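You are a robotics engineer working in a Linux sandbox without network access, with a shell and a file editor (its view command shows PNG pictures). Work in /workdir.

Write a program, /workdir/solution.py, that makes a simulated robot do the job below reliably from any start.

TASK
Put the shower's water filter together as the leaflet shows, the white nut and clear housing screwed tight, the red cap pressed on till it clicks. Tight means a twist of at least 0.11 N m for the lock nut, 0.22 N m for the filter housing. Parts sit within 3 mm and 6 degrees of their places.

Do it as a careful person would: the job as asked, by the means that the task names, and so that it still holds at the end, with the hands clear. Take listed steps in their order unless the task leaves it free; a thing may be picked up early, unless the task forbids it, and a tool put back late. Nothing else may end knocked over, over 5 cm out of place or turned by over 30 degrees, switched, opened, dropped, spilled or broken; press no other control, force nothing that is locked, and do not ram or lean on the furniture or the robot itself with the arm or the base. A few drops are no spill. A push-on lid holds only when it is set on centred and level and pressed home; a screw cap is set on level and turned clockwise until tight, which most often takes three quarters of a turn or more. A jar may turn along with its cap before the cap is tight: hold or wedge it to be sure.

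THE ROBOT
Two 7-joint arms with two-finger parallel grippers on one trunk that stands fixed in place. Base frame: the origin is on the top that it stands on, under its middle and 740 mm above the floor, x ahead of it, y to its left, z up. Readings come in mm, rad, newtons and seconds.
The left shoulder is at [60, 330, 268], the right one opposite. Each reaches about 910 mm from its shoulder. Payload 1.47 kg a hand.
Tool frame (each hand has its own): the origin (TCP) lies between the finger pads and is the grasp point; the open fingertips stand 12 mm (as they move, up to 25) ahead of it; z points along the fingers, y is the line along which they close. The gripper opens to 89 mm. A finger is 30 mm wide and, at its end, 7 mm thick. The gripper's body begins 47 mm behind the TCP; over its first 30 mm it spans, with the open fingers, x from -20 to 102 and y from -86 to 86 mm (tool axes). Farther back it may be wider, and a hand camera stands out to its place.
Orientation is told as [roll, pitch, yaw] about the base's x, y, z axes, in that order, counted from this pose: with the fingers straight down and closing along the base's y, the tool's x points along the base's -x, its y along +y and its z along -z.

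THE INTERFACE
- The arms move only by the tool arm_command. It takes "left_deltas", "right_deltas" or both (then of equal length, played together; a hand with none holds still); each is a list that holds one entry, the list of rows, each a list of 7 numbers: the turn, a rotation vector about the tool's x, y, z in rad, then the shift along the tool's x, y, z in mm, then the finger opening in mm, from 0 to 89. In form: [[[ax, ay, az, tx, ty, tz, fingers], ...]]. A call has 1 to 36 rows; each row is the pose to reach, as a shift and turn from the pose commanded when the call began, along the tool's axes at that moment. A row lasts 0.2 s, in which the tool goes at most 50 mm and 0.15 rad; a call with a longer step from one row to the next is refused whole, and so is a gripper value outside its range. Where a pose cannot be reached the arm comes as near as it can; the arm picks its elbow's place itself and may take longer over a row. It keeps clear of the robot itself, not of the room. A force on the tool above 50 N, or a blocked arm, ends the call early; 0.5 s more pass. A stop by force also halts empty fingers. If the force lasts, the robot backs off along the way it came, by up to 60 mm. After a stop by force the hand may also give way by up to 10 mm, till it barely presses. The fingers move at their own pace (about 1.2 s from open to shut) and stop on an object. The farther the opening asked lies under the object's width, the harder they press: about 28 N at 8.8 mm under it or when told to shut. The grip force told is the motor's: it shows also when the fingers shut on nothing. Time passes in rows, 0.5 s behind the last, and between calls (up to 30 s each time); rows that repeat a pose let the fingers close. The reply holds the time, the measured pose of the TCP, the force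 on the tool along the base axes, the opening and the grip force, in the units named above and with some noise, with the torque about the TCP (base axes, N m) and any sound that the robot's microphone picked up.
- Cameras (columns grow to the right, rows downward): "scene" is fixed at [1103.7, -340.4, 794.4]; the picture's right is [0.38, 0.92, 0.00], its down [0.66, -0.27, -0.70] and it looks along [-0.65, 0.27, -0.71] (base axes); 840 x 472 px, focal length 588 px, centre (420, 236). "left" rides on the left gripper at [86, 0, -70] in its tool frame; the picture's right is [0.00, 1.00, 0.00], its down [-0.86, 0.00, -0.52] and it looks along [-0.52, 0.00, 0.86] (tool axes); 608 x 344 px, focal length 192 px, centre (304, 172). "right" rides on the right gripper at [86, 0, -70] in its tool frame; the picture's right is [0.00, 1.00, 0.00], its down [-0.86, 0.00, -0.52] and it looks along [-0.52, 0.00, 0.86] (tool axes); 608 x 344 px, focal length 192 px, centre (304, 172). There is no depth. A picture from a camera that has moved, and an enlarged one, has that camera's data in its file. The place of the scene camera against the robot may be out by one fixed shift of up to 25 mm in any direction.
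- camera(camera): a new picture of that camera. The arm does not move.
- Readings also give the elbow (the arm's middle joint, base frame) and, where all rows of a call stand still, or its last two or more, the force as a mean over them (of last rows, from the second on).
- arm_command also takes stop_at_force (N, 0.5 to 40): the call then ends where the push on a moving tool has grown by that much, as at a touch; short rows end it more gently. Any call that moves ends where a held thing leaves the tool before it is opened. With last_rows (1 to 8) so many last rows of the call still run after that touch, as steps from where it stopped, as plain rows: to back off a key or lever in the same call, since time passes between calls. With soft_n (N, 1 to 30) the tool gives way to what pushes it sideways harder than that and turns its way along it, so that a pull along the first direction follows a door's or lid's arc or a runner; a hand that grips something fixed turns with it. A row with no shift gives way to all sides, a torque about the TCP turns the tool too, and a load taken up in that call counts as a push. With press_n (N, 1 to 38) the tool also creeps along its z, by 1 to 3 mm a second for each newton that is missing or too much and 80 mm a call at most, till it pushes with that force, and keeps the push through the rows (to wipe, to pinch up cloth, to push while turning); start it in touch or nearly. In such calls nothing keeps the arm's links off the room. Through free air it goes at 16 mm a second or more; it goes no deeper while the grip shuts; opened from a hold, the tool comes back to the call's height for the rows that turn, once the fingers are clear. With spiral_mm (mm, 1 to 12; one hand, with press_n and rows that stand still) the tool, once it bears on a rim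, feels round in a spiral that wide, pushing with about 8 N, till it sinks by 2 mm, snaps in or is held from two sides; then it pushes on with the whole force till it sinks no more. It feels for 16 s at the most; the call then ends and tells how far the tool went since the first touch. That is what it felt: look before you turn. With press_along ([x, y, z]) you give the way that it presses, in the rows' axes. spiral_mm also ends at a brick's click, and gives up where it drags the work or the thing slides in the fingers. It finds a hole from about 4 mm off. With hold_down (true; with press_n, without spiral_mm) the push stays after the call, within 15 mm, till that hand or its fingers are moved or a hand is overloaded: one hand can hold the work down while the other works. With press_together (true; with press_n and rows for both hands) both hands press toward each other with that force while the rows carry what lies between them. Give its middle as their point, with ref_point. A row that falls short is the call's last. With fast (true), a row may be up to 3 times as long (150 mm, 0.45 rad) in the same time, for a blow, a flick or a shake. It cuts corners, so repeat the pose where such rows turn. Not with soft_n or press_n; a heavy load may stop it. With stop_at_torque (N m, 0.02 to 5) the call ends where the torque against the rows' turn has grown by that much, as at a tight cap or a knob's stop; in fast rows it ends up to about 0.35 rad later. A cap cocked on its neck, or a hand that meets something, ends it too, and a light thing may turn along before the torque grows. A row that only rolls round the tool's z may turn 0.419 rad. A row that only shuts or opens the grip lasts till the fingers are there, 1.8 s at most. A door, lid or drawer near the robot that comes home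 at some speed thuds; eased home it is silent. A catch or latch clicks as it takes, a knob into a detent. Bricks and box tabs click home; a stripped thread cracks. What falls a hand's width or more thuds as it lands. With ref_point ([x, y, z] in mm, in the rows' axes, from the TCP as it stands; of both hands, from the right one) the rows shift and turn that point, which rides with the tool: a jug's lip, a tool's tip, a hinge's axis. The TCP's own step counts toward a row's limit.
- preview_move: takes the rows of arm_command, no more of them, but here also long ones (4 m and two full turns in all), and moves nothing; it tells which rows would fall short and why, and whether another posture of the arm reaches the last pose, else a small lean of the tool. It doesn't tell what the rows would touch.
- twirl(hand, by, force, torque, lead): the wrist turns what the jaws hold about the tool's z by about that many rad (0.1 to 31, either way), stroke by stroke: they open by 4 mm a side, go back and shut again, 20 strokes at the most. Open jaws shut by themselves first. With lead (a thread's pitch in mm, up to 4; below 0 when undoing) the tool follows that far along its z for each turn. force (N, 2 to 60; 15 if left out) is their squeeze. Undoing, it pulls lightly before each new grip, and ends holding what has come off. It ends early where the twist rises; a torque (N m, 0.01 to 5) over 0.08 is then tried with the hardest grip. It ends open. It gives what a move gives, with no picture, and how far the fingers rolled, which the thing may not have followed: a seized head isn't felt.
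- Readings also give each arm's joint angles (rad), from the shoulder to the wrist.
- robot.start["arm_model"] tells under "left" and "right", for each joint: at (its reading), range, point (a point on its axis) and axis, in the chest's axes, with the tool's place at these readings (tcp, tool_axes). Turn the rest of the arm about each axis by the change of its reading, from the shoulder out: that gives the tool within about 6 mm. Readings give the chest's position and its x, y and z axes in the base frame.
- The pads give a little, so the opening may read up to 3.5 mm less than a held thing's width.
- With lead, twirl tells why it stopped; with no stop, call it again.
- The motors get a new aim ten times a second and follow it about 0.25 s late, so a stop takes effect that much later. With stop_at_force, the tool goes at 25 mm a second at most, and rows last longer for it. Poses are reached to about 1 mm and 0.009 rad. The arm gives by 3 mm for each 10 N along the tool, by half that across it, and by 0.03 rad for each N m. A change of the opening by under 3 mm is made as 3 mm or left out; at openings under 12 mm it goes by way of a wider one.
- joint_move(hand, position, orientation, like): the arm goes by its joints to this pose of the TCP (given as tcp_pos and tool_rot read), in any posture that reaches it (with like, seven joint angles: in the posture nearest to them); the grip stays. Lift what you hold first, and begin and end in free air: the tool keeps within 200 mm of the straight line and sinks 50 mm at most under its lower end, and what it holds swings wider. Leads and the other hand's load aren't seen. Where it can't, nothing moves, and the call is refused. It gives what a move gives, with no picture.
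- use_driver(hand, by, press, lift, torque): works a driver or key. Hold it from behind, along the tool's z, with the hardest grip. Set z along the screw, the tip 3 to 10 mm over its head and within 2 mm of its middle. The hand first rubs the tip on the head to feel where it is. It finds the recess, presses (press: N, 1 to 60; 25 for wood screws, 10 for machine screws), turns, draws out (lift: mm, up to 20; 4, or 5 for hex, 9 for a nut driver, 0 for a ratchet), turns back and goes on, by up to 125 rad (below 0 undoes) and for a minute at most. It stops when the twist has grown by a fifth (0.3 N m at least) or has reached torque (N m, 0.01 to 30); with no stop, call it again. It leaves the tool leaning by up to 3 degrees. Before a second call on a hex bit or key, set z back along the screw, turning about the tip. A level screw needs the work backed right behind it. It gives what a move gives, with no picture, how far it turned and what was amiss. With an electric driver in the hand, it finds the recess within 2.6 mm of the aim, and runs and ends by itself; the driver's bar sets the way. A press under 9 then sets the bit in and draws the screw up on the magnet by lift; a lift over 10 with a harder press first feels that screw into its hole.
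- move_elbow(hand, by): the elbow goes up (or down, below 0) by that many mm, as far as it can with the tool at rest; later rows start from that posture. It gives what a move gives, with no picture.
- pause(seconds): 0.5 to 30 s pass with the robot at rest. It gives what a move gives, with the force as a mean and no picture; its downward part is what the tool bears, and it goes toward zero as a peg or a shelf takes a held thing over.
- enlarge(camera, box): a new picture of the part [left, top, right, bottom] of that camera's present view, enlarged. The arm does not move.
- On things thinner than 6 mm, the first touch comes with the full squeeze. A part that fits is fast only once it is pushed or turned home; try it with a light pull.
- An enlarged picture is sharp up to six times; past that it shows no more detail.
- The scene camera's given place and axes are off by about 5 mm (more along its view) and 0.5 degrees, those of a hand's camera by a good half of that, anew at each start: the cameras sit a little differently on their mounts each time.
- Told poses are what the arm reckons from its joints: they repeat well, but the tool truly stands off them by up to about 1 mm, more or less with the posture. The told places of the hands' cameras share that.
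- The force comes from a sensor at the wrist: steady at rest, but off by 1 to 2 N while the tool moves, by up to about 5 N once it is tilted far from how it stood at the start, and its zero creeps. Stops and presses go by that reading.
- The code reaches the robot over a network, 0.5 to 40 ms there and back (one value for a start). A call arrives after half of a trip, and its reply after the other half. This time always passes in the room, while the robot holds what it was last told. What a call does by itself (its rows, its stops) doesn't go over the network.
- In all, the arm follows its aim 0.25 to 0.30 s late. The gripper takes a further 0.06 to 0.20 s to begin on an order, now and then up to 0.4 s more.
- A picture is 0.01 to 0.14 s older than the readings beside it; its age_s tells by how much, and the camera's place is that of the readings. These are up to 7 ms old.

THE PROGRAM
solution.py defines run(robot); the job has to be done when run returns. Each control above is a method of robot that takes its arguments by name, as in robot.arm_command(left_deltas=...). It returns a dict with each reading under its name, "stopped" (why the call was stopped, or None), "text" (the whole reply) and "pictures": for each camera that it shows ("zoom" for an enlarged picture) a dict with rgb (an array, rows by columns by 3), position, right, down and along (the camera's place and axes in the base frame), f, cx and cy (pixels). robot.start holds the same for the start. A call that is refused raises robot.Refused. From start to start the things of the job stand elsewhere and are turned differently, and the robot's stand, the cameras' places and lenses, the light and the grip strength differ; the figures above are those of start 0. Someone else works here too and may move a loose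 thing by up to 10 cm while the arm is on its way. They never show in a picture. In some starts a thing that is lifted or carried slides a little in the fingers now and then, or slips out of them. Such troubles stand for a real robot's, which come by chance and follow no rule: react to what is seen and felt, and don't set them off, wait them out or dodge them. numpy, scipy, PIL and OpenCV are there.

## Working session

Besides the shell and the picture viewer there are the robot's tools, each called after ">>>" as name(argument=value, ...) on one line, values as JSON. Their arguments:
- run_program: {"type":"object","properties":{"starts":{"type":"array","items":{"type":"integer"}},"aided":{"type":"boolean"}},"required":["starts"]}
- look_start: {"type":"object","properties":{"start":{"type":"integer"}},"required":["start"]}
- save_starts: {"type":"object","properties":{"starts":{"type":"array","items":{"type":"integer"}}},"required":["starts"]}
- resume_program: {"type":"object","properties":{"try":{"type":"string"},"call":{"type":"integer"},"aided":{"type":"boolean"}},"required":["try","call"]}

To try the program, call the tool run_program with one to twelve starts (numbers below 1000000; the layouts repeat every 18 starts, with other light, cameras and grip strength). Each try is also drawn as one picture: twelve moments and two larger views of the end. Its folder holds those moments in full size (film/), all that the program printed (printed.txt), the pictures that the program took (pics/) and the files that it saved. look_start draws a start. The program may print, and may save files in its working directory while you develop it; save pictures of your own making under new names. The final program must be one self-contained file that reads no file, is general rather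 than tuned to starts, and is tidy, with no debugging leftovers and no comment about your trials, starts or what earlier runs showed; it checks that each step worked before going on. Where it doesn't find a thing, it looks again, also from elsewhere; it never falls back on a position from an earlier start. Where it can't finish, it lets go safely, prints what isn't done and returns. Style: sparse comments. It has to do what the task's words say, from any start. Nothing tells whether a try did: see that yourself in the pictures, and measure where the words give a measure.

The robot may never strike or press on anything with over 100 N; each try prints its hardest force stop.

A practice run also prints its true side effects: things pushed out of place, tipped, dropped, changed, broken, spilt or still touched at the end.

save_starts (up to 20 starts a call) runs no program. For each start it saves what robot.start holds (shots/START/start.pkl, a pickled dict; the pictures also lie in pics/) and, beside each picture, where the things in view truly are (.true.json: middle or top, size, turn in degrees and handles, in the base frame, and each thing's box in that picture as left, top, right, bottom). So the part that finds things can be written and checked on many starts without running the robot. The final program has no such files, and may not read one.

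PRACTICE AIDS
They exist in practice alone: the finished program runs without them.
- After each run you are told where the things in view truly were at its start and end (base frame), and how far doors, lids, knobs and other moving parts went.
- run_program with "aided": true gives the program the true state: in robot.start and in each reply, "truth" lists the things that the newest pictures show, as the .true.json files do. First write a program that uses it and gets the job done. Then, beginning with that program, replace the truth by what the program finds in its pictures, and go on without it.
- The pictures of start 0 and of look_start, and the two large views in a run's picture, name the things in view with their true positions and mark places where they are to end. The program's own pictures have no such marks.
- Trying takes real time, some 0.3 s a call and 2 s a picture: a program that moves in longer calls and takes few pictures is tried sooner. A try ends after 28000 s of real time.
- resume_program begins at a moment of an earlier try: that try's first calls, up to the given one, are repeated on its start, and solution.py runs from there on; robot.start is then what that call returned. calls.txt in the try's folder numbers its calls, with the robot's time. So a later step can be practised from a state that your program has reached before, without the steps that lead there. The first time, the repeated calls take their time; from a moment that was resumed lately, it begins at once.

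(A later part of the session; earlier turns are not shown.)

```bash
cd /workdir; cat src/b_view.py src/c_model.py
```

```text
def tones(logs):
    return np.stack([logs.mean(-1), logs[..., 0] - logs[..., 1], logs[..., 2] - logs[..., 1]], -1)


def misfit(seen, colour):
    """Squared colour distance; about 1 is still the same colour."""
    slack = 0.09 + 0.3 * np.hypot(colour[1], colour[2])
    slacks = (0.6, slack, 0.035) if colour == TINT else (0.45, slack, slack)
    return (((seen - np.float32(colour)) / np.float32(slacks)) ** 2).sum(-1)


class View:
    """A picture with its camera."""

    def __init__(self, picture, white=None):
        self.rgb = picture['rgb']
        self.place = np.array(picture['position'], float)
        self.axes = np.array([picture['right'], picture['down'], picture['along']], float).T
        self.f = picture['f']
        self.centre = np.array([picture['cx'], picture['cy']], float)
        self.size = np.array(self.rgb.shape[1::-1])
        self.white = self.table_colour() if white is None else white

    def pixels(self, points):
        local = (np.asarray(points, float) - self.place) @ self.axes
        return self.centre + self.f * local[..., :2] / np.maximum(local[..., 2:], 1)

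    def on_plane(self, pixels, z):
        flat = (np.asarray(pixels, float) - self.centre) / self.f
        rays = self.axes[:, 2] + flat @ self.axes[:, :2].T
        return self.place + rays * (z - self.place[2]) / np.minimum(rays[..., 2:], -1e-3)

    def shows(self, points, border=0):
        pixels = self.pixels(points)
        return ((pixels > border) & (pixels < self.size - border)).all(-1)

    def table_colour(self):
        pixels = np.mgrid[2:self.size[0]:4, 2:self.size[1]:4].reshape(2, -1).T
        x, y, _ = self.on_plane(pixels, 0).T
        logs = np.log(self.rgb[pixels[:, 1], pixels[:, 0]] + 12.0)
        pale = np.ptp(logs, axis=1) < 0.4
        near = pale & (x > 50) & (x < 800) & (abs(y) < 400)
        logs = logs[near if near.sum() > 100 else pale]
        return np.median(logs[logs.mean(1) >= np.percentile(logs.mean(1), 30)], 0)

    def grid(self, centre, z, cells, step):
        ticks = np.arange(-cells, cells + 1) * step
        x, y = np.meshgrid(centre[0] + ticks, centre[1] + ticks, indexing='ij')
        return np.stack([x, y, np.full_like(x, z)], -1)

    def plane(self, centre, z, cells, step):
        """Log colours on a level square, rows along x and columns along y."""
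        pixels = (self.pixels(self.grid(centre, z, cells, step)) - 0.5).astype(np.float32)
        scale = step * self.f / np.linalg.norm([centre[0], centre[1], z] - self.place)
        image = cv2.GaussianBlur(self.rgb.astype(np.float32), (0, 0), max(0.8, 0.6 * scale))
        image = cv2.remap(image, pixels[..., 0], pixels[..., 1], cv2.INTER_LINEAR,
                          borderMode=cv2.BORDER_REPLICATE)
        return np.log(image + 12) - np.float32(self.white)

    def edges(self, centre, z, cells, step, by_tint=False):
        """Edge strength on a level square, times the cosine and the sine of twice the edge's normal."""
        logs = self.plane(centre, z, cells, step)
        if by_tint:
            logs = cv2.GaussianBlur(tones(logs), (0, 0), 1.5 / step) * np.float32([0.3, 4, 20])
        gx, gy = (cv2.Sobel(logs, -1, a, 1 - a, scale=1 / 8 / step) for a in (0, 1))
        xx, xy, yy = (np.einsum('ijk,ijk->ij', a, b) / 3 for a, b in ((gx, gx), (gx, gy), (gy, gy)))
        weight = 1 / np.sqrt(xx + yy + 0.03 ** 2) / (np.sqrt(xx + yy) + 0.15)
        return (xx - yy) * weight, 2 * xy * weight

    def circle_scores(self, centre, circles, cells, step, samples=60):
        """For each axis position on a square, how well edges run along all the circles."""
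        total = np.zeros((2 * cells + 1,) * 2, np.float32)
        for z in {z for _, z in circles}:
            radii = [r for r, height in circles if height == z]
            middle = cells + int(max(radii) / step) + 3
            even, odd = self.edges(centre, z, middle, step)
            for r in radii:
                score = np.zeros_like(total)
                for a in (np.arange(samples) + 0.3) * 2 * np.pi / samples:
                    i, j = (middle + round(r * f(a) / step) for f in (np.cos, np.sin))
                    window = np.s_[i - cells:i + cells + 1, j - cells:j + cells + 1]
                    score += float(np.cos(2 * a)) * even[window] + float(np.sin(2 * a)) * odd[window]
                total += np.log(np.maximum(score / samples, 0) + 0.05)
        return np.exp(total / len(circles)) - 0.05

    def colour_penalty(self, centre, shape, cells=0, step=0.5):
        inner, outer, z = shape.band
        half = int(outer / step) + 1
        r = np.hypot(*np.mgrid[-half:half + 1, -half:half + 1]) * step
        band = np.float32((r >= inner) & (r <= outer))
        means = cv2.filter2D(self.plane(centre, z, cells + half, step), -1, band / band.sum())
        return 0.06 * np.minimum(misfit(tones(means[half:-half, half:-half]), shape.colour), 8)

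    def fit(self, centre, circles, reach):
        """The best axis position within reach of the centre, and its score."""
        centre = np.array(centre[:2], float)
        for cells, step in ((round(reach / 0.4), 0.4), (6, 0.1)):
            scores = self.circle_scores(centre, circles, cells, step)
            centre += (np.array(np.unravel_index(scores.argmax(), scores.shape)) - cells) * step
        return centre, float(scores.max())

    def dark_side(self, centre, radius, z):
        """The direction in which something dark covers a level circle, or None."""
        light = self.plane(centre, z, 2 * radius, 0.5).mean(-1)
        ways = np.array([heading(angle)[:2] for angle in np.arange(72) * np.pi / 36])
        dark = ways[light[tuple(np.round(2 * radius * (1 + ways.T)).astype(int))] < np.median(light) - 0.7]
        return np.arctan2(*dark.sum(0)[::-1]) if len(dark) > 6 else None

    def find(self, shapes, centre, reach, hidden):
        """Position and score of those named shapes that show within reach of the centre."""
        step = 1.0 if reach < 300 else 1.4
        cells = round(reach / step)
        spots = self.grid(centre, 0, cells, step)
        maps = {}
        for name, shape in shapes.items():
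            score = self.circle_scores(centre, shape.circles, cells, step, 40)
            score -= self.colour_penalty(centre, shape, cells, step)
            faces = spots + UP * shape.band[2]
            score[~self.shows(faces, 4) | self.within(faces, hidden)] = -1
            maps[name] = score
        found = {}
        while maps:
            name = max(maps, key=lambda key: maps[key].max())
            score = maps.pop(name)
            if score.max() < shapes[name].least:
                continue
            xy = spots[np.unravel_index(score.argmax(), score.shape)][:2]
            found[name] = xy, float(score.max())
            face = self.pixels(np.r_[xy, shapes[name].band[2]])
            for other, score in maps.items():
                for point, gap in ((xy, 22), (self.on_plane(face, shapes[other].circles[0][1])[:2], 10)):
                    score[np.linalg.norm(spots[..., :2] - point, axis=-1) < gap] = -1
        return found

    def outline(self, cylinder, middles, yaw):
        """The four lines round a cylinder on its side, as they show on the level of its middle."""
        radius, *ends = cylinder
        along, eye = heading(yaw), (self.place - middles)[:, None]
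        across = np.cross(along, eye)
        across /= np.linalg.norm(across, axis=-1, keepdims=True)
        arc = np.linspace(0.35, np.pi - 0.35, 6)[:, None]
        lines = [np.linspace(*ends, 6)[:, None] * along + side * radius * across for side in (-1, 1)]
        for end, outward in zip(ends, (-1, 1)):
            bulge = np.cross(across, along) * np.sign(outward * (end - eye @ along))[..., None]
            lines.append(end * along + radius * (np.cos(arc) * across + np.sin(arc) * bulge))
        return [(middles[:, None] + line + (line - eye) * line[..., 2:] / (eye - line)[..., 2:])[..., :2] for line in lines]

    def fit_fallen(self, name, centre, reach, step, yaws, allowed):
        """The best middle, yaw of the top, and score for a part on its side."""
        colour, cylinders = FALLEN[name]
        radius, start, _ = cylinders[0]
        cells, margin, z = round(reach / step), round(100 / step), radius + TRAY_FLOOR / 2
        even, odd = self.edges(centre, z, cells + margin, step, colour == TINT)
        back = Shape([], (0, 0.7 * min(-start, 30), z + 0.6 * radius), colour, 0)
        middles, penalty = self.grid(centre, z, cells, step), self.colour_penalty(centre, back, cells, step)
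        likely = (penalty < 0.12) & self.shows(middles, 4) & allowed(middles)
        middles, penalty = middles[likely], penalty[likely]
        best = (centre[:2], 0, -1)
        for yaw in yaws if likely.any() else ():
            logs = []
            for cylinder in cylinders:
                for line in self.outline(cylinder, middles, yaw):
                    cell = np.round(((line[:, 1:] + line[:, :-1]) / 2 - centre[:2]) / step) + cells + margin
                    cell = tuple(np.clip(cell, 0, len(even) - 1).astype(int).transpose(2, 0, 1))
                    twice = 2 * np.arctan2(*np.diff(line, axis=1).transpose(2, 0, 1))
                    strength = (np.cos(twice) * even[cell] - np.sin(twice) * odd[cell]).mean(1)
                    logs.append(np.log(np.maximum(strength, 0) + 0.05))
            score = np.exp(np.mean(logs, 0)) - 0.05 - penalty
            if score.max() > best[2]:
                best = (middles[score.argmax(), :2], yaw, float(score.max()))
        return best

    def band_misfit(self, middle, yaw):
        """How unlike the steel band round its foot the housing looks there, if it lies that way."""
        flanks = [np.r_[middle, 51] - 61 * heading(yaw) + side * heading(yaw + np.pi / 2) for side in (-21, 21)]
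        seen = tones(np.array([np.median(self.plane(flank, flank[2], 2, 1.5), (0, 1)) for flank in flanks]))
        return np.minimum((((seen - STEEL) / (0.25, 0.1, 0.1)) ** 2).sum(1), 6).sum()

    def find_fallen(self, name, centre, reach, hidden, others):
        """Middle, yaw of the top, and score of a part on its side, away from the other things."""
        def allowed(points):
            clear = [np.linalg.norm(points[..., :2] - xy, axis=-1) > 25 for xy in others]
            return np.all([~self.within(points, hidden), *clear], 0)

        fine = np.linspace(-0.12, 0.12, 13)
        if name != HOUSING.name:
            xy, yaw, _ = self.fit_fallen(name, centre, reach, 2, np.arange(0, np.pi, 0.13), allowed)
            return self.fit_fallen(name, xy, 6, 1, yaw + fine, allowed)
        xy, yaw, _ = self.fit_fallen(name, centre, reach, 3.5, np.arange(0, 2 * np.pi, 0.09), allowed)
        fits = [self.fit_fallen(name, xy, 9, 1, yaw + turn + fine, allowed) for turn in (0, np.pi)]
        return min(fits, key=lambda fit: 0.06 * self.band_misfit(*fit[:2]) - fit[2])

    def within(self, points, corners):
        """Which points lie inside the outline that the corners have in the picture."""
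        mask = np.zeros(self.rgb.shape[:2], np.uint8)
        if len(corners):
            outline = np.clip(self.pixels(corners), -2e4, 2e4).astype(np.int32)
            cv2.fillConvexPoly(mask, cv2.convexHull(outline), 1)
        column, row = np.clip(self.pixels(points), 0, self.size - 1).astype(int).transpose(2, 0, 1)
        return mask[row, column] > 0

    def trays(self, centre, reach):
        """Outlines of the teal trays' rims."""
        step = 1.0 if reach < 300 else 2.0
        cells = round(reach / step)
        light, red, blue = tones(self.plane(centre, TRAY_RIM, cells, step)).transpose(2, 0, 1)
        spots = self.grid(centre, TRAY_RIM, cells, step)
        teal = (red < -0.2) & (blue < -0.5 * red - 0.04) & (blue > -0.2) & (light > -1.3)
        teal = cv2.morphologyEx(np.uint8(teal & self.shows(spots)), cv2.MORPH_OPEN, np.ones((3, 3)))
        outlines = []
        for contour in cv2.findContours(teal, cv2.RETR_EXTERNAL, cv2.CHAIN_APPROX_SIMPLE)[0]:
            if cv2.contourArea(contour) * step ** 2 > 2500:
                hull = cv2.approxPolyDP(cv2.convexHull(contour), 1.0, True)[:, 0]
                outlines.append(spots[hull[:, 1], hull[:, 0], :2])
        return outlines

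    def leaflet(self, centre, reach, step=6.0):
        """Position, yaw and score of the leaflet, from the drawings on its face."""
        cells, pad = round(reach / step), int(240 / step)
        marks = [(u, v, colour, 1 / len(DRAWINGS)) for u, v, colour in DRAWINGS]
        marks += [(u, v, PAPER, 1 / 36) for u in (-190, -108, -92, 0, 100, 190) for v in (0.22, 0.45, 0.72)]
        likeness = {}
        for v, colour in {mark[1:3] for mark in marks}:
            like = np.exp(-0.5 * misfit(tones(self.plane(centre, v * TENT_TOP, cells + pad, step)), colour))
            like *= self.shows(self.grid(centre, v * TENT_TOP, cells + pad, step))
            likeness[v, colour] = cv2.dilate(like, np.ones((3, 3))) * 0.5 + like * 0.5
        best = (None, None, 0)
        for yaw in np.arange(0, 2 * np.pi, 0.04):
            score = 0
            for u, v, colour, weight in marks:
                back = v * (TENT_FOOT + TENT_RIDGE) - TENT_FOOT
                i, j, _ = pad + np.round((u * heading(yaw) + back * heading(yaw + np.pi / 2)) / step).astype(int)
                score = score + weight * likeness[v, colour][i:i + 2 * cells + 1, j:j + 2 * cells + 1]
            if score.max() > best[2]:
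                cell = np.array(np.unravel_index(score.argmax(), score.shape))
                best = (centre[:2] + (cell - cells) * step, yaw, float(score.max()))
        return best


class Kinematics:
    """One arm's joints, for judging where it can reach."""

    REST = np.array([0, 0, 0, 2.2, 0, 0.6, 0])
    WEIGHTS = np.array([1, 0.5, 1, 0.5, 0.7, 0.5, 0.35])

    def __init__(self, start, hand):
        model = start['arm_model'][hand]
        origin, chest = np.array(start['chest position']), np.array(start['chest axes'])
        self.at, self.limits = np.array(model['at']), np.array(model['range'])
        self.points = origin + np.array(model['point']) @ chest
        self.axes = np.array(model['axis']) @ chest
        self.axes /= np.linalg.norm(self.axes, axis=1)[:, None]
        self.tcp = origin + np.array(model['tcp']) @ chest
        self.tool = Rotation.from_matrix((np.array(model['tool_axes']) @ chest).T).as_matrix()
        self.shoulder = self.points[0, :2]
        # One arm is the other's mirror image, so its rolling joints count the other way.
        self.sense = np.sign(self.axes[0, 2])

    def bearing(self, point):
        dx, dy = point[:2] - self.shoulder
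        return np.arctan2(dy, dx)

    def forward(self, joints):
        turns = turned(self.axes * (joints - self.at)[:, None])
        frame, shift = np.eye(3), np.zeros(3)
        points, axes = np.zeros((7, 3)), np.zeros((7, 3))
        for i in range(7):
            points[i], axes[i] = frame @ self.points[i] + shift, frame @ self.axes[i]
            frame = frame @ turns[i]
            shift = points[i] - frame @ self.points[i]
        return frame @ self.tcp + shift, frame @ self.tool, points, axes

    def step(self, joints, pose, rest=None):
        """Joint angles nearer to the pose, drawn toward a rest posture if given, and the error before."""
        tcp, tool, points, axes = self.forward(joints)
        error = np.r_[(pose[:3] - tcp) / 200, Rotation.from_matrix(leaning(*pose[3:]) @ tool.T).as_rotvec()]
        jacobian = np.vstack([np.cross(axes, tcp - points).T / 200, axes.T])
        inverse = jacobian.T @ np.linalg.inv(jacobian @ jacobian.T + 2e-3 * np.eye(6))
        change = inverse @ error
        if rest is not None:
            change += 0.3 * (np.eye(7) - inverse @ jacobian) @ (rest - joints)
        low, high = self.limits.T
        change *= 0.4 / max(abs(change).max(), 0.4)
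        return np.clip(joints + change, low + 0.03, high - 0.03), np.linalg.norm(error)

    def solve(self, pose):
        """Joint angles for a pose and how awkward they are, or None and infinity."""
        rest = self.REST + np.eye(7)[0] * self.sense * self.bearing(pose)
        joints = rest + np.eye(7)[6] * self.sense * wrap(self.bearing(pose) - pose[3])
        for k in range(45):
            joints, error = self.step(joints, pose, rest if k < 12 else None)
            if error < 4e-3:
                slack = abs(joints - self.limits.T).min(0)
                awkward = np.sum(((joints - rest) * self.WEIGHTS) ** 2) + 3 * np.exp(-slack / 0.12).sum()
                by_other_arm = np.linalg.norm(pose[:2] - self.shoulder * [1, -1]) < 215
                return joints, awkward + 16 * by_other_arm
        return None, np.inf

    def links(self, joints):
        """Balls along the forearm, and along the outer half of the upper arm."""
        _, shoulder, _, elbow, wrist = self.forward(joints)[2][:5]
        return [np.array([np.r_[elbow + share * (end - elbow), 55] for share in shares])
                for end, shares in ((wrist, (0, 0.3, 0.6, 0.8)), (shoulder, (0.25, 0.5)))]


def fingertip(opening):
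    """How far the fingertips stand ahead of the TCP."""
    return np.interp(opening, [0, 14, 28, 42, 50, 60, 75, 89], [24.3, 24.8, 24.8, 23.6, 22.7, 20.6, 17, 12])


def grip_pose(part, foot, azimuth, side):
    """The pose that holds a part standing at the foot. The ring is taken by its wall, on that side."""
    tip = fingertip(part.width)
    ahead = tip * np.sin(LEAN) - 15 * np.cos(LEAN) + 0.5
    above = tip * np.cos(LEAN) + 15 * np.sin(LEAN) + part.depth
    offset = above * UP - ahead * heading(azimuth) + side * RING_WALL * heading(azimuth + np.pi / 2)
    return np.r_[foot + offset, azimuth, LEAN]


def pinch_pose(part, point, azimuth, tilt):
    """The pose that has that point of a part between the fingers' ends."""
    return np.r_[point - (fingertip(part.width) - 7) * leaning(azimuth, tilt)[:, 2], azimuth, tilt]


def hand_balls(pose, opening):
    """Balls (x, y, z, radius) that cover the fingers, hand, camera and wrist."""
    tip, half = fingertip(opening), opening / 2
    balls = [(x, half + 3.5, tip - back, 3.5) for x in (-12, -4, 4, 12) for back in (3, 10)]
    balls += [(x, half + 7, tip - back, 7) for x in (-9, 0, 9) for back in (20, 34)]
    balls += [(0, half + 16, tip - 52, 16), (0, half + 20, -62, 22), (0, 30, -70, 24), (0, 14, -105, 42)]
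    balls += [(x, -y, z, r) for x, y, z, r in balls]
    balls += [(0, 0, -70, 24), (-36, 0, -105, 28), (50, 0, -75, 18), (82, 0, -72, 28), (0, 0, -150, 48), (0, 0, -200, 48)]
    balls += [(76 * np.cos(a), 76 * np.sin(a), -247, 58) for a in np.arange(8) * np.pi / 4]
    balls = np.array(balls)
    balls[:, :3] = pose[:3] + balls[:, :3] @ leaning(*pose[3:]).T
    return balls


def grip_balls(part, foot, azimuth, side):
    """The hand at a part, both open and shut on it."""
    pose = grip_pose(part, foot, azimuth, side)
    return np.vstack([hand_balls(pose, opening) for opening in (part.opening, part.width)])


def outside(points, outline):
    """Distance outside a convex outline; below zero inside it."""
    sides = np.roll(outline, -1, 0) - outline
    normals = sides[:, ::-1] * [1, -1] / np.linalg.norm(sides, axis=1)[:, None]
    normals *= np.sign(((outline - outline.mean(0)) * normals).sum(1))[:, None]
    return ((points[..., None, :2] - outline) * normals).sum(-1).max(-1)


def gap(balls, across, top):
    """The least room between the balls and a thing of that height, given their level distances from it."""
    return (np.hypot(np.maximum(across, 0), np.maximum(balls[:, 2] - top, 0)) - balls[:, 3]).min()


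class Table:
    """What is known to stand on the table."""

    def __init__(self, shoulders):
        self.spots, self.trays, self.tent, self.tallest = {}, [], None, 150
        self.posts = [(xy, 62, 340) for xy in shoulders] + [(np.mean(shoulders, 0), 48, 900)]

    def floor(self, xy):
        return TRAY_FLOOR if any(outside(xy, tray) < -8 for tray in self.trays) else 0

    def tent_corners(self):
        if self.tent is None:
            return []
        spot, yaw = self.tent
        section = ((-TENT_FOOT, 0), (TENT_FOOT, 0), (TENT_RIDGE, TENT_TOP))
        return [np.r_[spot, z] + u * heading(yaw) + v * heading(yaw + np.pi / 2)
                for u in (-TENT_HALF, TENT_HALF) for v, z in section]

    def tent_gap(self, balls):
        """Room to the leaflet, taken as wider and deeper by the doubt about its place."""
        if self.tent is None:
            return np.inf
        spot, yaw = self.tent
        u, v = ((balls[:, :2] - spot) @ heading(yaw + turn)[:2] for turn in (0, np.pi / 2))
        z = balls[:, 2]
        faces = [((sign * v - TENT_FOOT - TENT_DOUBT) * TENT_TOP + z * run) / np.hypot(TENT_TOP, run)
                 for sign, run in ((-1, TENT_FOOT + TENT_RIDGE), (1, TENT_FOOT - TENT_RIDGE))]
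        section = np.maximum(np.max(faces + [z - TENT_TOP], 0), 0)
        return (np.hypot(section, np.maximum(abs(u) - TENT_HALF - TENT_DOUBT, 0)) - balls[:, 3]).min()

    def rim_gap(self, balls):
        return min((gap(balls, abs(outside(balls, tray) + 3.5) - 3.5, TRAY_RIM) for tray in self.trays), default=np.inf)

    def crowding(self, balls, ignore):
        """A cost that is near zero in the open, and 3 or more where the balls may touch something."""
        def post(xy, radius, top):
            return gap(balls, np.linalg.norm(balls[:, :2] - xy, axis=1) - radius, top)

        gaps = [(self.tent_gap(balls) - 8, 15), (self.rim_gap(balls), 1.5)]
        gaps += [(post(*each) - 5, 10) for each in self.posts]
        sizes = {part.name: (part.radius, part.height + RACK_TOP) for part in PARTS}
        for name, spot in self.spots.items():
            if name != ignore:
                radius, top = sizes.get(name, (35, 140))
                tall = top > 100
                gaps.append((post(spot.xy, radius + tall * spot.doubt, top) - 1 - 7 * tall, 2 + 8 * tall))
        return sum(3 * np.exp(-room / scale) if room > 0 else 3 - 5 * room / scale for room, scale in gaps)
```

```bash
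cd /workdir; cat src/d_rig.py
```

```text
class Rig:
    """The arms and cameras. A pose is (x, y, z, azimuth, tilt)."""

    def __init__(self, robot):
        self.robot, self.reading = robot, robot.start
        self.arms = {hand: Kinematics(robot.start, hand) for hand in HANDS}
        self.table = Table([arm.shoulder for arm in self.arms.values()])
        self.first = {camera: View(picture) for camera, picture in robot.start['pictures'].items()}
        self.mounts = {hand: (self.tool(hand).T @ (self.first[hand].place - self.tcp(hand)),
                              self.tool(hand).T @ self.first[hand].axes) for hand in HANDS}
        self.mount_error = {}
        self.opening = dict.fromkeys(HANDS, 89)
        self.held = None
        self.heard = []

    def read(self, hand, key):
        return np.array(self.reading[f'{hand}_{key}'], float)

    def tcp(self, hand):
        return self.read(hand, 'tcp_pos')

    def tool(self, hand):
        return rotation(self.read(hand, 'tool_rot'))

    def pose(self, hand):
        x, y, z = self.tool(hand).T
        return np.r_[self.tcp(hand), np.arctan2(y[0], -y[1]), np.arctan2(x[2], -z[2])]

    def rolled_to(self, hand, joint):
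        """The azimuth of the upright hand at which its last joint is rolled that far clockwise."""
        return self.pose(hand)[3] + self.arms[hand].sense * self.read(hand, 'joint angles')[6] - joint

    def note(self, hand, reply):
        self.reading = reply
        if reply.get('heard'):
            self.heard.append(str(reply['heard']))
        if self.held and self.read(hand, 'gripper_width') < 0.45 * self.held.width:
            name, self.held = self.held.name, None
            raise Retry(f'the {name} slipped out of the fingers')
        if self.held and 'left the tool' in (reply['stopped'] or ''):
            self.command(hand, [[0] * 7] * 5)
            raise Retry(f'the {self.held.name} shifted in the fingers')
        return bool(reply['stopped'])

    def command(self, hand, rows, **options):
        """Plays rows; tells whether they were stopped."""
        rows = np.array(rows, float).tolist()
        try:
            reply = self.robot.arm_command(**{f'{hand}_deltas': [rows]}, **options)
        except self.robot.Refused as reason:
            raise Retry(f'a move was refused ({reason})') from reason
        self.opening[hand] = rows[-1][6]
        return self.note(hand, reply)

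    def grip(self, hand, opening):
        self.command(hand, [[0] * 6 + [opening]])

    def between(self, hand, poses, step, turn=0.13):
        """Poses from the present one through the given ones, a step or a turn apart."""
        last, path = self.pose(hand), []
        for pose in poses:
            count = max(np.linalg.norm((pose - last)[:3]) / step, np.linalg.norm((pose - last)[3:]) / turn)
            count = int(np.ceil(count - 0.05))
            path += [last + (pose - last) * k / count for k in range(1, count + 1)]
            last = pose
        return path or [last]

    def rows(self, hand, path, opening):
        tcp, tool = self.tcp(hand), self.tool(hand)
        rows, last = [], np.zeros(3)
        for pose in path:
            turn = Rotation.from_matrix(tool.T @ leaning(*pose[3:])).as_rotvec()
            if np.linalg.norm(turn - last) > np.pi:
                turn *= 1 - 2 * np.pi / np.linalg.norm(turn)
            rows.append([*turn, *(tool.T @ (pose[:3] - tcp)), opening])
            last = turn
        return rows

    def unwound(self, hand, poses):
        """The same poses with their azimuths counted on from the present one."""
        poses = np.array(poses, float)
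        now = self.pose(hand)[3]
        poses[:, 3] += now + wrap(poses[0, 3] - now) - poses[0, 3]
        return poses

    def move(self, hand, *poses, opening=None, step=42, touch=None):
        """Goes straight through the poses; tells whether a force stopped it."""
        path = self.between(hand, self.unwound(hand, poses), step)
        if step > 10 and len(path) > 1:
            path.insert(-1, 0.2 * path[-2] + 0.8 * path[-1])
        options = {'stop_at_force': touch} if touch else {}
        opening = self.opening[hand] if opening is None else opening
        size = 36 if np.ptp(np.array(path)[:, 3]) < 5.5 else 24
        return any(self.command(hand, self.rows(hand, path[k:k + size], opening), **options)
                   for k in range(0, len(path), size))

    def settle(self, hand, pose):
        for _ in range(3):
            if np.linalg.norm(self.tcp(hand)[:2] - pose[:2]) < 0.45:
                return
            self.move(hand, pose)

    def can_follow(self, hand, poses):
        path = self.between(hand, self.unwound(hand, poses), 400, 0.6)
        rows = np.array(self.rows(hand, path, self.opening[hand])).tolist()
        return 'short' not in self.robot.preview_move(**{f'{hand}_deltas': [rows]})['text']

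    def hanging(self):
        return self.held.depth if self.held else 0

    def cruise(self):
        return self.table.tallest + 55 + self.hanging()

    def over(self, hand, pose):
        """A pose above the given one, at cruising height and at whichever tilt suits the arm."""
        poses = [np.r_[pose[:2], self.cruise(), pose[3], tilt] for tilt in (pose[4], 0.35)]
        return min(poses, key=lambda each: self.arms[hand].solve(each)[1])

    def clears_leaflet(self, hand, poses):
        """Whether arm, hand and load stay clear of the leaflet, or at least come no nearer."""
        arm, joints, gaps = self.arms[hand], self.read(hand, 'joint angles'), []
        for pose in [self.pose(hand)] + self.between(hand, poses, 25, 0.15):
            joints = arm.step(joints, pose)[0]
            load = np.r_[pose[:2], pose[2] - self.hanging() - 10, 35]
            gaps.append(self.table.tent_gap(np.vstack([*arm.links(joints), hand_balls(pose, self.opening[hand]), load])))
        return min(gaps) > min(15, gaps[0] - 3)

    def travel(self, hand, goal, then=(), opening=None):
        """Goes over everything to the goal, in a posture that also reaches the poses after it.

        Tells whether it got there."""
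        now = self.pose(hand)
        turn = wrap(goal[3] - now[3])
        for level in (self.cruise(), HIGH - 40 + self.hanging()):
            for spin in (turn, turn - np.copysign(2 * np.pi, turn))[:1 + (abs(turn) > 1)]:
                onward = [np.r_[pose[:3], now[3] + spin, pose[4]] for pose in (goal, *then)]
                way = [np.r_[pose[:2], max(pose[2], level), pose[3:]] for pose in (now, onward[0])] + onward
                if self.clears_leaflet(hand, way) and self.can_follow(hand, way):
                    return self.arrive(hand, way[:3], opening)
        if any(self.arms[hand].solve(pose)[0] is None for pose in (goal, *then)):
            return False
        return self.swing(hand, goal) and self.can_follow(hand, [goal, *then]) and self.arrive(hand, [goal], opening)

    def arrive(self, hand, way, opening):
        if opening not in (None, self.opening[hand]) and way[0][2] > self.tcp(hand)[2] + 20:
            self.move(hand, way[0])
            way = way[:1] * 2 + way[1:]
        self.move(hand, *way, opening=opening)
        miss = self.pose(hand) - way[-1]
        return np.linalg.norm(miss[:3]) < 6 and abs(wrap(miss[3:])).max() < 0.05

    def inward(self, hand, pose, level):
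        """That pose at a given height, drawn toward the shoulder as far as reach demands."""
        arm = self.arms[hand]
        for back in (0, 40, 80, 140, 200):
            high = np.r_[pose[:2], level, pose[3:]]
            high[:3] -= back * heading(arm.bearing(pose))
            joints, awkward = arm.solve(high)
            if joints is not None and joints[3] > 1.0:
                break
        return high, joints

    def swing(self, hand, goal):
        """Changes posture by a joint move, high over the leaflet, to end above the goal."""
        level = HIGH + self.hanging()
        high, joints = self.inward(hand, goal, level)
        if joints is None:
            return False
        now = self.pose(hand)
        if now[2] < level - 10:
            self.move(hand, np.r_[now[:2], max(now[2], self.cruise()), now[3:]], self.inward(hand, now, level)[0])
        orientation = Rotation.from_matrix(leaning(*high[3:]) @ TOOL_AT_ZERO).as_euler('xyz')
        try:
            reply = self.robot.joint_move(hand=hand, position=high[:3].tolist(),
                                          orientation=orientation.tolist(), like=joints.tolist())
        except self.robot.Refused:
            return False
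        return not self.note(hand, reply)

    def parking(self, hand):
        x, y = self.arms[hand].shoulder
        return np.array([x + 220, y + np.copysign(200, y), HIGH])

    def park(self, hand):
        place = self.parking(hand)
        if np.linalg.norm(self.tcp(hand) - place) > 30:
            self.travel(hand, np.r_[place, self.arms[hand].bearing(place), LEAN if self.held else 0])

    def park_both(self):
        """From the start poses: both hands go up, then out to their sides."""
        paths = {}
        for hand in HANDS:
            now = self.pose(hand)
            paths[hand] = self.between(hand, [np.r_[now[:2], HIGH, now[3:]], np.r_[self.parking(hand), now[3:]]], 42)
        count = max(map(len, paths.values()))
        rows = {f'{hand}_deltas': [np.array(self.rows(hand, path + path[-1:] * (count - len(path)), 89)).tolist()]
                for hand, path in paths.items()}
        self.reading = self.robot.arm_command(**rows)

    def corrected(self, view, tool, error):
        view.place = view.place + tool @ error[:3]
        view.axes = turned(tool @ error[3:]) @ view.axes
        return view

    def look(self, camera, point, radius):
        """An enlarged picture of what lies within the radius of a point."""
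        whole = copy(self.first[camera])
        if camera in HANDS:
            tool = self.tool(camera)
            whole.place = self.tcp(camera) + tool @ self.mounts[camera][0]
            whole.axes = tool @ self.mounts[camera][1]
        half = radius * whole.f / max((point - whole.place) @ whole.axes[:, 2], 50)
        half = np.minimum(max(half, 12) * whole.size / whole.size[1], whole.size / 2)
        middle = np.clip(whole.pixels(point), half, whole.size - half)
        box = np.round(np.r_[middle - half, middle + half]).astype(int).tolist()
        view = View(self.robot.enlarge(camera=camera, box=box)['pictures']['zoom'], whole.white)
        return self.corrected(view, tool, self.mount_error[camera]) if camera in self.mount_error else view
```

```bash
cd /workdir; sed -n 1,380p src/e_job.py
```

```text
class Finder:
    """Keeps the table's spots up to date."""

    def __init__(self, rig, done):
        self.rig, self.table, self.done = rig, rig.table, done
        self.searches = {}
        self.upset = False

    def find(self, view, centre, reach):
        shapes = {part.name: raised(part.shape, 7 if part is RING else 3)
                  for part in PARTS if part not in self.done and part is not self.rig.held}
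        shapes[BASE] = stack_shape(self.done)
        return view.find(shapes, centre, reach, self.table.tent_corners())

    def survey(self):
        """Reads the whole table off the scene camera; the hands must be parked."""
        view = View(self.rig.robot.camera(camera='scene')['pictures']['scene'])
        spot, yaw, score = view.leaflet(TABLE_MIDDLE, 420)
        if score > 1:
            self.table.tent = spot, yaw
        trays = sorted(view.trays(TABLE_MIDDLE, 520), key=lambda tray: -cv2.contourArea(np.float32(tray)))
        centres = [(tray.min(0) + tray.max(0)) / 2 for tray in trays[:2]]
        centres += [np.mean(centres, 0)] if len(centres) == 2 else []
        found = self.find(view, TABLE_MIDDLE, 520)
        for centre in centres:
            tile = self.rig.look('scene', np.r_[centre, 50], 150)
            for name, (xy, score) in self.find(tile, centre, 200).items():
                if score > found.get(name, (None, 0))[1]:
                    found[name] = xy, score
        for name, (xy, _) in found.items():
            old = self.table.spots.get(name)
            if old is None or np.linalg.norm(old.xy - xy) > 45:
                self.table.spots[name] = Spot(xy, 25)

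    def glance(self, hand, centre, sought, reach=140):
        """Looks round a point with a hand's camera; tells whether the sought thing shows."""
        view = self.rig.look(hand, np.r_[centre, 40], reach)
        self.table.trays = view.trays(centre, reach)
        found = self.find(view, centre, reach)
        for name, (xy, _) in found.items():
            old = self.table.spots.get(name)
            if old is None or name == sought or np.linalg.norm(old.xy - xy) < 45 or (
                    abs(old.xy - centre).max() < reach - 30 and view.shows(np.r_[old.xy, 140], 30)):
                self.table.spots[name] = Spot(xy, 3)
        if sought not in found:
            self.table.spots.pop(sought, None)
        if self.upset and sought in FALLEN:
            others = [xy for name, (xy, _) in found.items() if name != sought]
            xy, yaw, score = view.find_fallen(sought, centre, reach, self.table.tent_corners(), others)
            if score > found.get(sought, (None, 0.1 if sought == HOUSING.name else 0.2))[1]:
                self.table.spots[sought] = Spot(xy, 3, yaw)
        return sought in self.table.spots

    def looks(self, hand, name):
        """Ever wider ways of looking for a thing, one for each step."""
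        rig = self.rig
        if hand and np.linalg.norm(rig.tcp(hand) - rig.parking(hand)) > 30:
            now = rig.pose(hand)
            yield self.glance(hand, now[:2] + 60 * heading(now[3])[:2], name, 220)
        hands = [hand] if rig.held else HANDS
        for side in hands:
            rig.park(side)
        yield self.survey()
        for side in hands:
            arm = rig.arms[side]
            inward = -np.sign(arm.shoulder[1])
            for distance, bearing in ((440, -0.1), (660, 0.05), (660, 0.45), (440, 0.5), (330, 1.0), (600, 0.9)):
                azimuth = inward * bearing
                point = arm.shoulder + distance * heading(azimuth)[:2]
                pose = np.r_[point - 70 * heading(azimuth)[:2], rig.cruise() + 30, azimuth, LEAN]
                if self.table.tent_gap(hand_balls(pose, 89)) < 20:
                    pose[2] = HIGH - 40 + rig.hanging()
                joints = arm.solve(pose)[0]
                if joints is None or self.table.tent_gap(np.vstack(arm.links(joints))) < 20:
                    continue
                for other in hands:
                    if other != side:
                        rig.park(other)
                if rig.travel(side, pose):
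                    yield self.glance(side, point, name, 220)
            rig.park(side)
        yield self.survey()

    def spot(self, hand, name):
        """Where a thing is, searching on until it is known."""
        if name not in self.table.spots:
            for _ in self.searches.setdefault(name, self.looks(hand, name)):
                if name in self.table.spots:
                    break
            else:
                raise Failed(f'the {name} is nowhere to be seen')
        return self.table.spots[name].xy

    def confirmed(self, name, xy):
        self.table.spots[name] = Spot(xy, 0)
        self.searches.pop(name, None)


class Job:
    """Fits the parts one after the other."""

    def __init__(self, robot):
        self.rig = Rig(robot)
        self.table = self.rig.table
        self.done = []
        self.finder = Finder(self.rig, self.done)
        self.hand = None
        self.stance = self.origin = self.offset = None
        self.offered, self.caught, self.laid, self.balked = False, None, None, []

    def stances(self, part, hand, foot, ignore, sides, step):
        """The ways in which a hand can hold a part that stands at the foot, with their costs."""
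        arm, found = self.rig.arms[hand], []
        for azimuth in np.arange(-np.pi, np.pi, step):
            for side in sides:
                cost = self.table.crowding(grip_balls(part, foot, azimuth, side), ignore)
                if cost > 25:
                    continue
                joints, awkward = arm.solve(grip_pose(part, foot, azimuth, side))
                if joints is not None:
                    forearm, upper_arm = arm.links(joints)
                    cost += 0.5 * awkward + self.table.crowding(forearm, None) + 8 * (self.table.tent_gap(upper_arm) < 15)
                    found.append(Stance(cost, hand, azimuth, side))
        return found

    def placings(self, part, hand, sides):
        foot = np.r_[self.finder.spot(self.hand, BASE), part.rest]
        return self.stances(part, hand, foot, BASE, sides, 0.26)

    def pickings(self, part, hands):
        """Stances for picking, best first, each charged with the placing that has to follow."""
        xy = self.finder.spot(self.hand, part.name)
        foot = np.r_[xy, RACK_TOP if part is RING else self.table.floor(xy)]
        sides, plans = (-1, 1) if part is RING else (0,), []
        for hand in hands:
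            placings = self.placings(part, hand, sides)
            for pick in self.stances(part, hand, foot, part.name, sides, 0.175):
                costs = [place.cost + 0.4 * abs(wrap(place.azimuth - pick.azimuth))
                         for place in placings if place.side == pick.side]
                if hand == self.hand:
                    extra = 0.2 * abs(wrap(pick.azimuth - self.rig.pose(hand)[3]))
                else:
                    extra = 1.5
                extra += 2 * sum(alike(pick, old, 0.45) for old in self.balked)
                if costs:
                    plans.append(pick._replace(cost=pick.cost + min(costs) + extra))
        return sorted(plans)

    def use(self, hand):
        for other in HANDS:
            if other != hand:
                self.rig.park(other)
        self.hand = hand

    def first_reached(self, stances, way, opening=None):
        """Travels to the start of the way for the first stance that allows it."""
        tried = []
        for stance in stances:
            if len(tried) < 8 and not any(alike(stance, old, 0.3) for old in tried):
                tried.append(stance)
                self.use(stance.hand)
                goal, *then = way(stance)
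                if self.rig.travel(stance.hand, goal, then, opening):
                    return stance
        self.balked += tried
        raise Retry('no way to reach there was found')

    def stand_by(self, hand, back=70):
        """Brings the empty hand to where it looks down on the filter, and finds its axis."""
        for _ in range(4):
            axis = self.finder.spot(self.hand, BASE)
            facing = self.rig.pose(hand)[3]
            stances = sorted(self.placings(NUT, hand, (0,)), key=lambda s: s.cost + abs(wrap(s.azimuth - facing)))
            self.first_reached(stances, lambda s: [
                np.r_[axis - back * heading(s.azimuth)[:2], self.rig.cruise(), s.azimuth, LEAN]], 89)
            if self.finder.glance(hand, axis, BASE) and np.linalg.norm(self.table.spots[BASE].xy - axis) < 40:
                return self.table.spots[BASE].xy
        raise Retry('the base was not where it seemed to be')

    def calibrate(self, hand):
        """Works out how the camera sits on the hand, from views all round the filter."""
        rig, axis, sights = self.rig, self.stand_by(hand), []
        over = self.upright(rig.cruise(), 89)
        for roll, back, across, up in ((2.2, 0, 0, 0), (1.1, 40, 0, 45), (0, 0, 35, -25), (-1.1, 0, -35, 0), (-2.2, -25, 0, 45)):
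            azimuth = rig.rolled_to(hand, roll)
            shift = up * UP - back * heading(azimuth) - across * heading(azimuth + np.pi / 2)
            rig.move(hand, rig.pose(hand), np.r_[over[:3] + shift, azimuth, 0])
            view = rig.look(hand, np.r_[axis, 75], 60)
            rough, score = view.fit(axis, stack_shape(self.done).circles, 9)
            if score < 0.1:
                raise Retry('the base moved while it was being measured')
            for circles, spread in ((stack_top(self.done), 0.3), ([FLANGE], 0.8)):
                z = circles[0][1]
                sights.append((view, rig.tool(hand), view.pixels(np.r_[view.fit(rough, circles, 3.2)[0], z]), z, spread))

        def misses(x):
            seen = [(rig.corrected(copy(view), tool, x[:6]).on_plane(pixel, z)[:2] - x[6:]) / spread
                    for view, tool, pixel, z, spread in sights]
            return np.r_[np.ravel(seen), x[:3] / 3, x[3:6] / 0.005]

        best = least_squares(misses, np.r_[np.zeros(6), axis], loss='soft_l1', f_scale=2, x_scale='jac')
        if abs(best.fun).max() > 7:
            raise Retry('the views of the base do not agree')
        rig.mount_error[hand] = best.x[:6]
        self.finder.confirmed(BASE, best.x[6:])

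    def hover(self, part, plans, back, opening):
        """Goes above the part, and that far back from it, in the best stance that can be reached."""
        foot = np.r_[self.table.spots[part.name].xy, TRAY_FLOOR]

        def way(stance):
            grip = grip_pose(part, foot, stance.azimuth, stance.side)
            return [np.r_[grip[:2] - back * heading(stance.azimuth)[:2], self.rig.cruise(), grip[3:]], grip]

        return self.first_reached(plans, way, opening)

    def approach(self, part):
        """Finds the part from close by, with the hand that suits it best."""
        rig = self.rig
        for _ in range(8):
            self.table.trays = []
            plans = self.pickings(part, HANDS)
            if plans and plans[0].hand not in rig.mount_error:
                self.calibrate(plans[0].hand)
            xy = self.finder.spot(self.hand, part.name)
            hand = self.hover(part, plans, 45, 89).hand
            if hand not in rig.mount_error:
                self.calibrate(hand)
            elif self.finder.glance(hand, xy, part.name) and np.linalg.norm(self.table.spots[part.name].xy - xy) < 60:
                return self.table.spots[part.name]
        raise Retry(f'the {part.name} was not where it seemed to be')

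    def drag(self, part, foot):
        """Slides a part toward more room with the fingertips on its top, to either side of its hole."""
        rig, (_, hand, azimuth, side) = self.rig, self.stance
        ways = [28 * heading(angle) for angle in np.arange(16) * np.pi / 8]
        way = min(ways, key=lambda way: self.table.crowding(np.array([[*(foot + way), part.radius + 15]]), part.name))
        pose = grip_pose(part._replace(width=0, depth=part.height), foot, azimuth, side)
        rig.move(hand, pose + [0, 0, 15, 0, 0])
        rig.grip(hand, 0 if part is RING else 15)
        rig.move(hand, pose - [0, 0, 6, 0, 0], step=1.5, touch=2)
        pose = rig.pose(hand) - [0, 0, 1.5, 0, 0]
        rig.move(hand, pose, pose + np.r_[way, 0, 0], step=3)
        rig.move(hand, rig.pose(hand) + [0, 0, 20, 0, 0])
        self.table.spots[part.name] = Spot((foot + way)[:2], 5)

    def balk(self, trouble):
        self.balked.append(self.stance)
        raise Retry(trouble)

    def close_on(self, part, pose):
        """Comes down to the pose and shuts the fingers on the part."""
        rig, hand = self.rig, self.hand
        if rig.move(hand, pose, step=4, touch=3):
            if rig.tcp(hand)[2] > pose[2] + 3:
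                self.balk(f'the fingers met something at the {part.name}')
            rig.move(hand, rig.pose(hand) + [0, 0, 0.8, 0, 0])
        rig.grip(hand, 0)
        if abs(rig.read(hand, 'gripper_width') - part.width) > 1.9:
            self.balk(f'the fingers did not close well on the {part.name}')
        rig.held = part
        self.table.spots.pop(part.name, None)

    def grasp(self, part, foot):
        rig, (_, hand, azimuth, side) = self.rig, self.stance
        pose = grip_pose(part, foot, azimuth, side)
        rig.move(hand, pose + [0, 0, part.height - part.depth + 6, 0, 0])
        self.close_on(part, pose)
        lateral = heading(azimuth + np.pi / 2)
        offset = foot - rig.tcp(hand)
        self.offset = rig.tool(hand).T @ (offset - (offset @ lateral + side * RING_WALL) * lateral)
        self.table.trays = []

    def pick(self, part):
        rig = self.rig
        xy, _, yaw = self.approach(part)
        if yaw is not None:
            ends = [end for end in (yaw, yaw + np.pi) if self.laid is None or np.cos(end - self.laid) >= 0]
            tops = [yaw] if part is HOUSING else ends
            self.turn_over(part, np.r_[xy, self.table.floor(xy) + part.width / 2], tops)
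            raise Retry(f'the {part.name} lay on its side')
        self.stance = self.hover(part, self.pickings(part, [self.hand]), 0, part.opening)
        _, hand, azimuth, side = self.stance
        floors = [self.table.floor(xy)] + [RACK_TOP] * (part is RING)
        foot = np.r_[xy, floors[-1]]
        hemmed_in = self.table.rim_gap(np.vstack([grip_balls(part, foot, azimuth, side), [*foot, part.radius - 9]])) < 1
        above = grip_pose(part, foot + (part.height - part.depth + 24) * UP, azimuth, side)
        if rig.move(hand, above, step=20, touch=5):
            self.balk(f'the hand met something above the {part.name}')
        view = rig.look(hand, foot + part.height * UP, part.radius + 12)
        (xy, score), floor = max(((view.fit(xy, lifted(part.edges, z), 8), z) for z in floors), key=lambda fit: fit[0][1])
        if score < 0.15:
            raise Retry(f'the {part.name} is no longer under the hand')
        self.origin = np.r_[xy, floor]
        self.finder.confirmed(part.name, xy)
        if part is CAP and view.fit(xy, [(CAP_BORE, floor + part.height)], 1.2)[1] > 0.45:
            rig.move(hand, np.r_[above[:2], rig.cruise(), above[3:]])
            self.turn_over(part, self.origin + 14 * UP, np.arange(12) * np.pi / 6)
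            raise Retry(f'the {part.name} lay upside down')
        if hemmed_in and part is not HOUSING:
            self.drag(part, self.origin)
            raise Retry(f'the {part.name} lay too near the rim of a tray and was slid clear')
        self.grasp(part, self.origin)

    def unhook(self, toward):
        """Takes the ring again by the side that is caught on top of the base's thread."""
        foot = np.r_[self.table.spots[BASE].xy, BOSS_TOP + 1] - 4 * heading(toward)
        stances = [Stance(0, self.hand, toward - side * np.pi / 2, side) for side in (-1, 1)]
        stances.sort(key=lambda stance: self.rig.arms[self.hand].solve(grip_pose(RING, foot, *stance[2:]))[1])
        self.stance = self.first_reached(stances, lambda stance: [
            grip_pose(RING, foot + up * UP, *stance[2:]) for up in (125, 0)], 14)
        if self.rig.move(self.hand, grip_pose(RING, foot + 14 * UP, *self.stance[2:]), step=10, touch=3):
            raise Retry('the hand met something above the sealing ring')
        self.grasp(RING, foot)

    def ease_to(self, part, options, opening=None):
        """Goes to just above the roomiest of the poses, which come with a cost and with balls for a load."""
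        rig, hand, ranked = self.rig, self.hand, []
        for pose, cost, load in options:
            joints, awkward = rig.arms[hand].solve(pose)
            if joints is not None:
                balls = np.vstack([hand_balls(pose, part.opening + 6), rig.arms[hand].links(joints)[0], *load])
                ranked.append((cost + 0.5 * awkward + self.table.crowding(balls, part.name), tuple(pose)))
        for _, pose in sorted(ranked)[:8]:
            near, above = (np.array(pose) + [0, 0, up, 0, 0] for up in (70, part.radius + 12))
            if rig.travel(hand, rig.over(hand, pose), [near, pose], opening):
                if rig.move(hand, near, above, step=15, touch=5):
                    raise Retry(f'the hand met something while turning the {part.name} over')
                return np.array(pose)
        raise Retry(f'no way to turn the {part.name} over was found')

    def turn_over(self, part, middle, azimuths):
        """Gives a part a quarter turn that brings the side facing one of the azimuths on top.

        Where the arm cannot take it for that, it is laid down at a better angle instead."""
        rig, hand, floor = self.rig, self.hand, self.table.floor(middle[:2])
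        lever, upright = (21, 1.22) if part is HOUSING else (5, 1.02)
        grip = self.ease_to(part, [(pinch_pose(part, middle + lever * heading(azimuth), azimuth, tilt), cost, [])
                                   for azimuth in azimuths for tilt, cost in ((BACKWARD, 0), (0.35, 4), (LEAN, 6))], part.opening + 6)
        self.stance, self.origin = Stance(0, hand, grip[3], 0), np.r_[middle[:2], floor]
        self.offset = leaning(0, LEAN).T @ UP * -(0.6 * part.height + 15)
        self.close_on(part, grip)
        rig.move(hand, grip + [0, 0, 70, 0, 0], rig.over(hand, grip))

        stands = bool(grip[4] < 0)
        tilt, z = (upright, floor + part.height / 2 + lever) if stands else (grip[4], middle[2])
        options = []
        for far, count in ((0, 1), (45, 6), (90, 9), (180, 12))[:4 - stands]:
            for way, azimuth in product(np.arange(count) * 2 * np.pi / count, np.arange(-np.pi, np.pi, 0.4)):
                point = np.r_[middle[:2], z] + far * heading(way)
                axis = leaning(azimuth, tilt - grip[4])[:, 0]
                load = [np.r_[point + share * part.height * axis, part.radius + 6] for share in (-0.5, -0.15, 0.2)]
                later = 0 if stands else rig.arms[hand].solve(pinch_pose(part, point, azimuth, BACKWARD))[1]
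                if later < np.inf:
                    options.append((pinch_pose(part, point, azimuth, tilt), far / 100 + later, load))
        release = self.ease_to(part, options)
        rig.move(hand, release - [0, 0, 10, 0, 0], step=2, touch=2)
        self.table.spots[part.name], self.laid = Spot(release[:2], 5), release[3]
        self.let_go(part.opening + 6)

    def holding(self, foot, azimuth):
        """The pose that puts the held part's foot there."""
        return np.r_[foot - leaning(azimuth, LEAN) @ self.offset, azimuth, LEAN]

    def foot(self):
        return self.rig.tcp(self.hand) + self.rig.tool(self.hand) @ self.offset

    def measure_axis(self):
        """The filter's axis from close by, or None if it is not about where it was."""
        axis = self.table.spots[BASE].xy
        top = stack_top(self.done)
        view = self.rig.look(self.hand, np.r_[axis, 0.6 * top[0][1]], 52)
        shape = stack_shape(self.done)
        axis, score = view.fit(axis, shape.circles, 10)
        if score < shape.least:
            return None
        axis = view.fit(axis, top, 1.6)[0]
        self.finder.confirmed(BASE, axis)
        return axis
```

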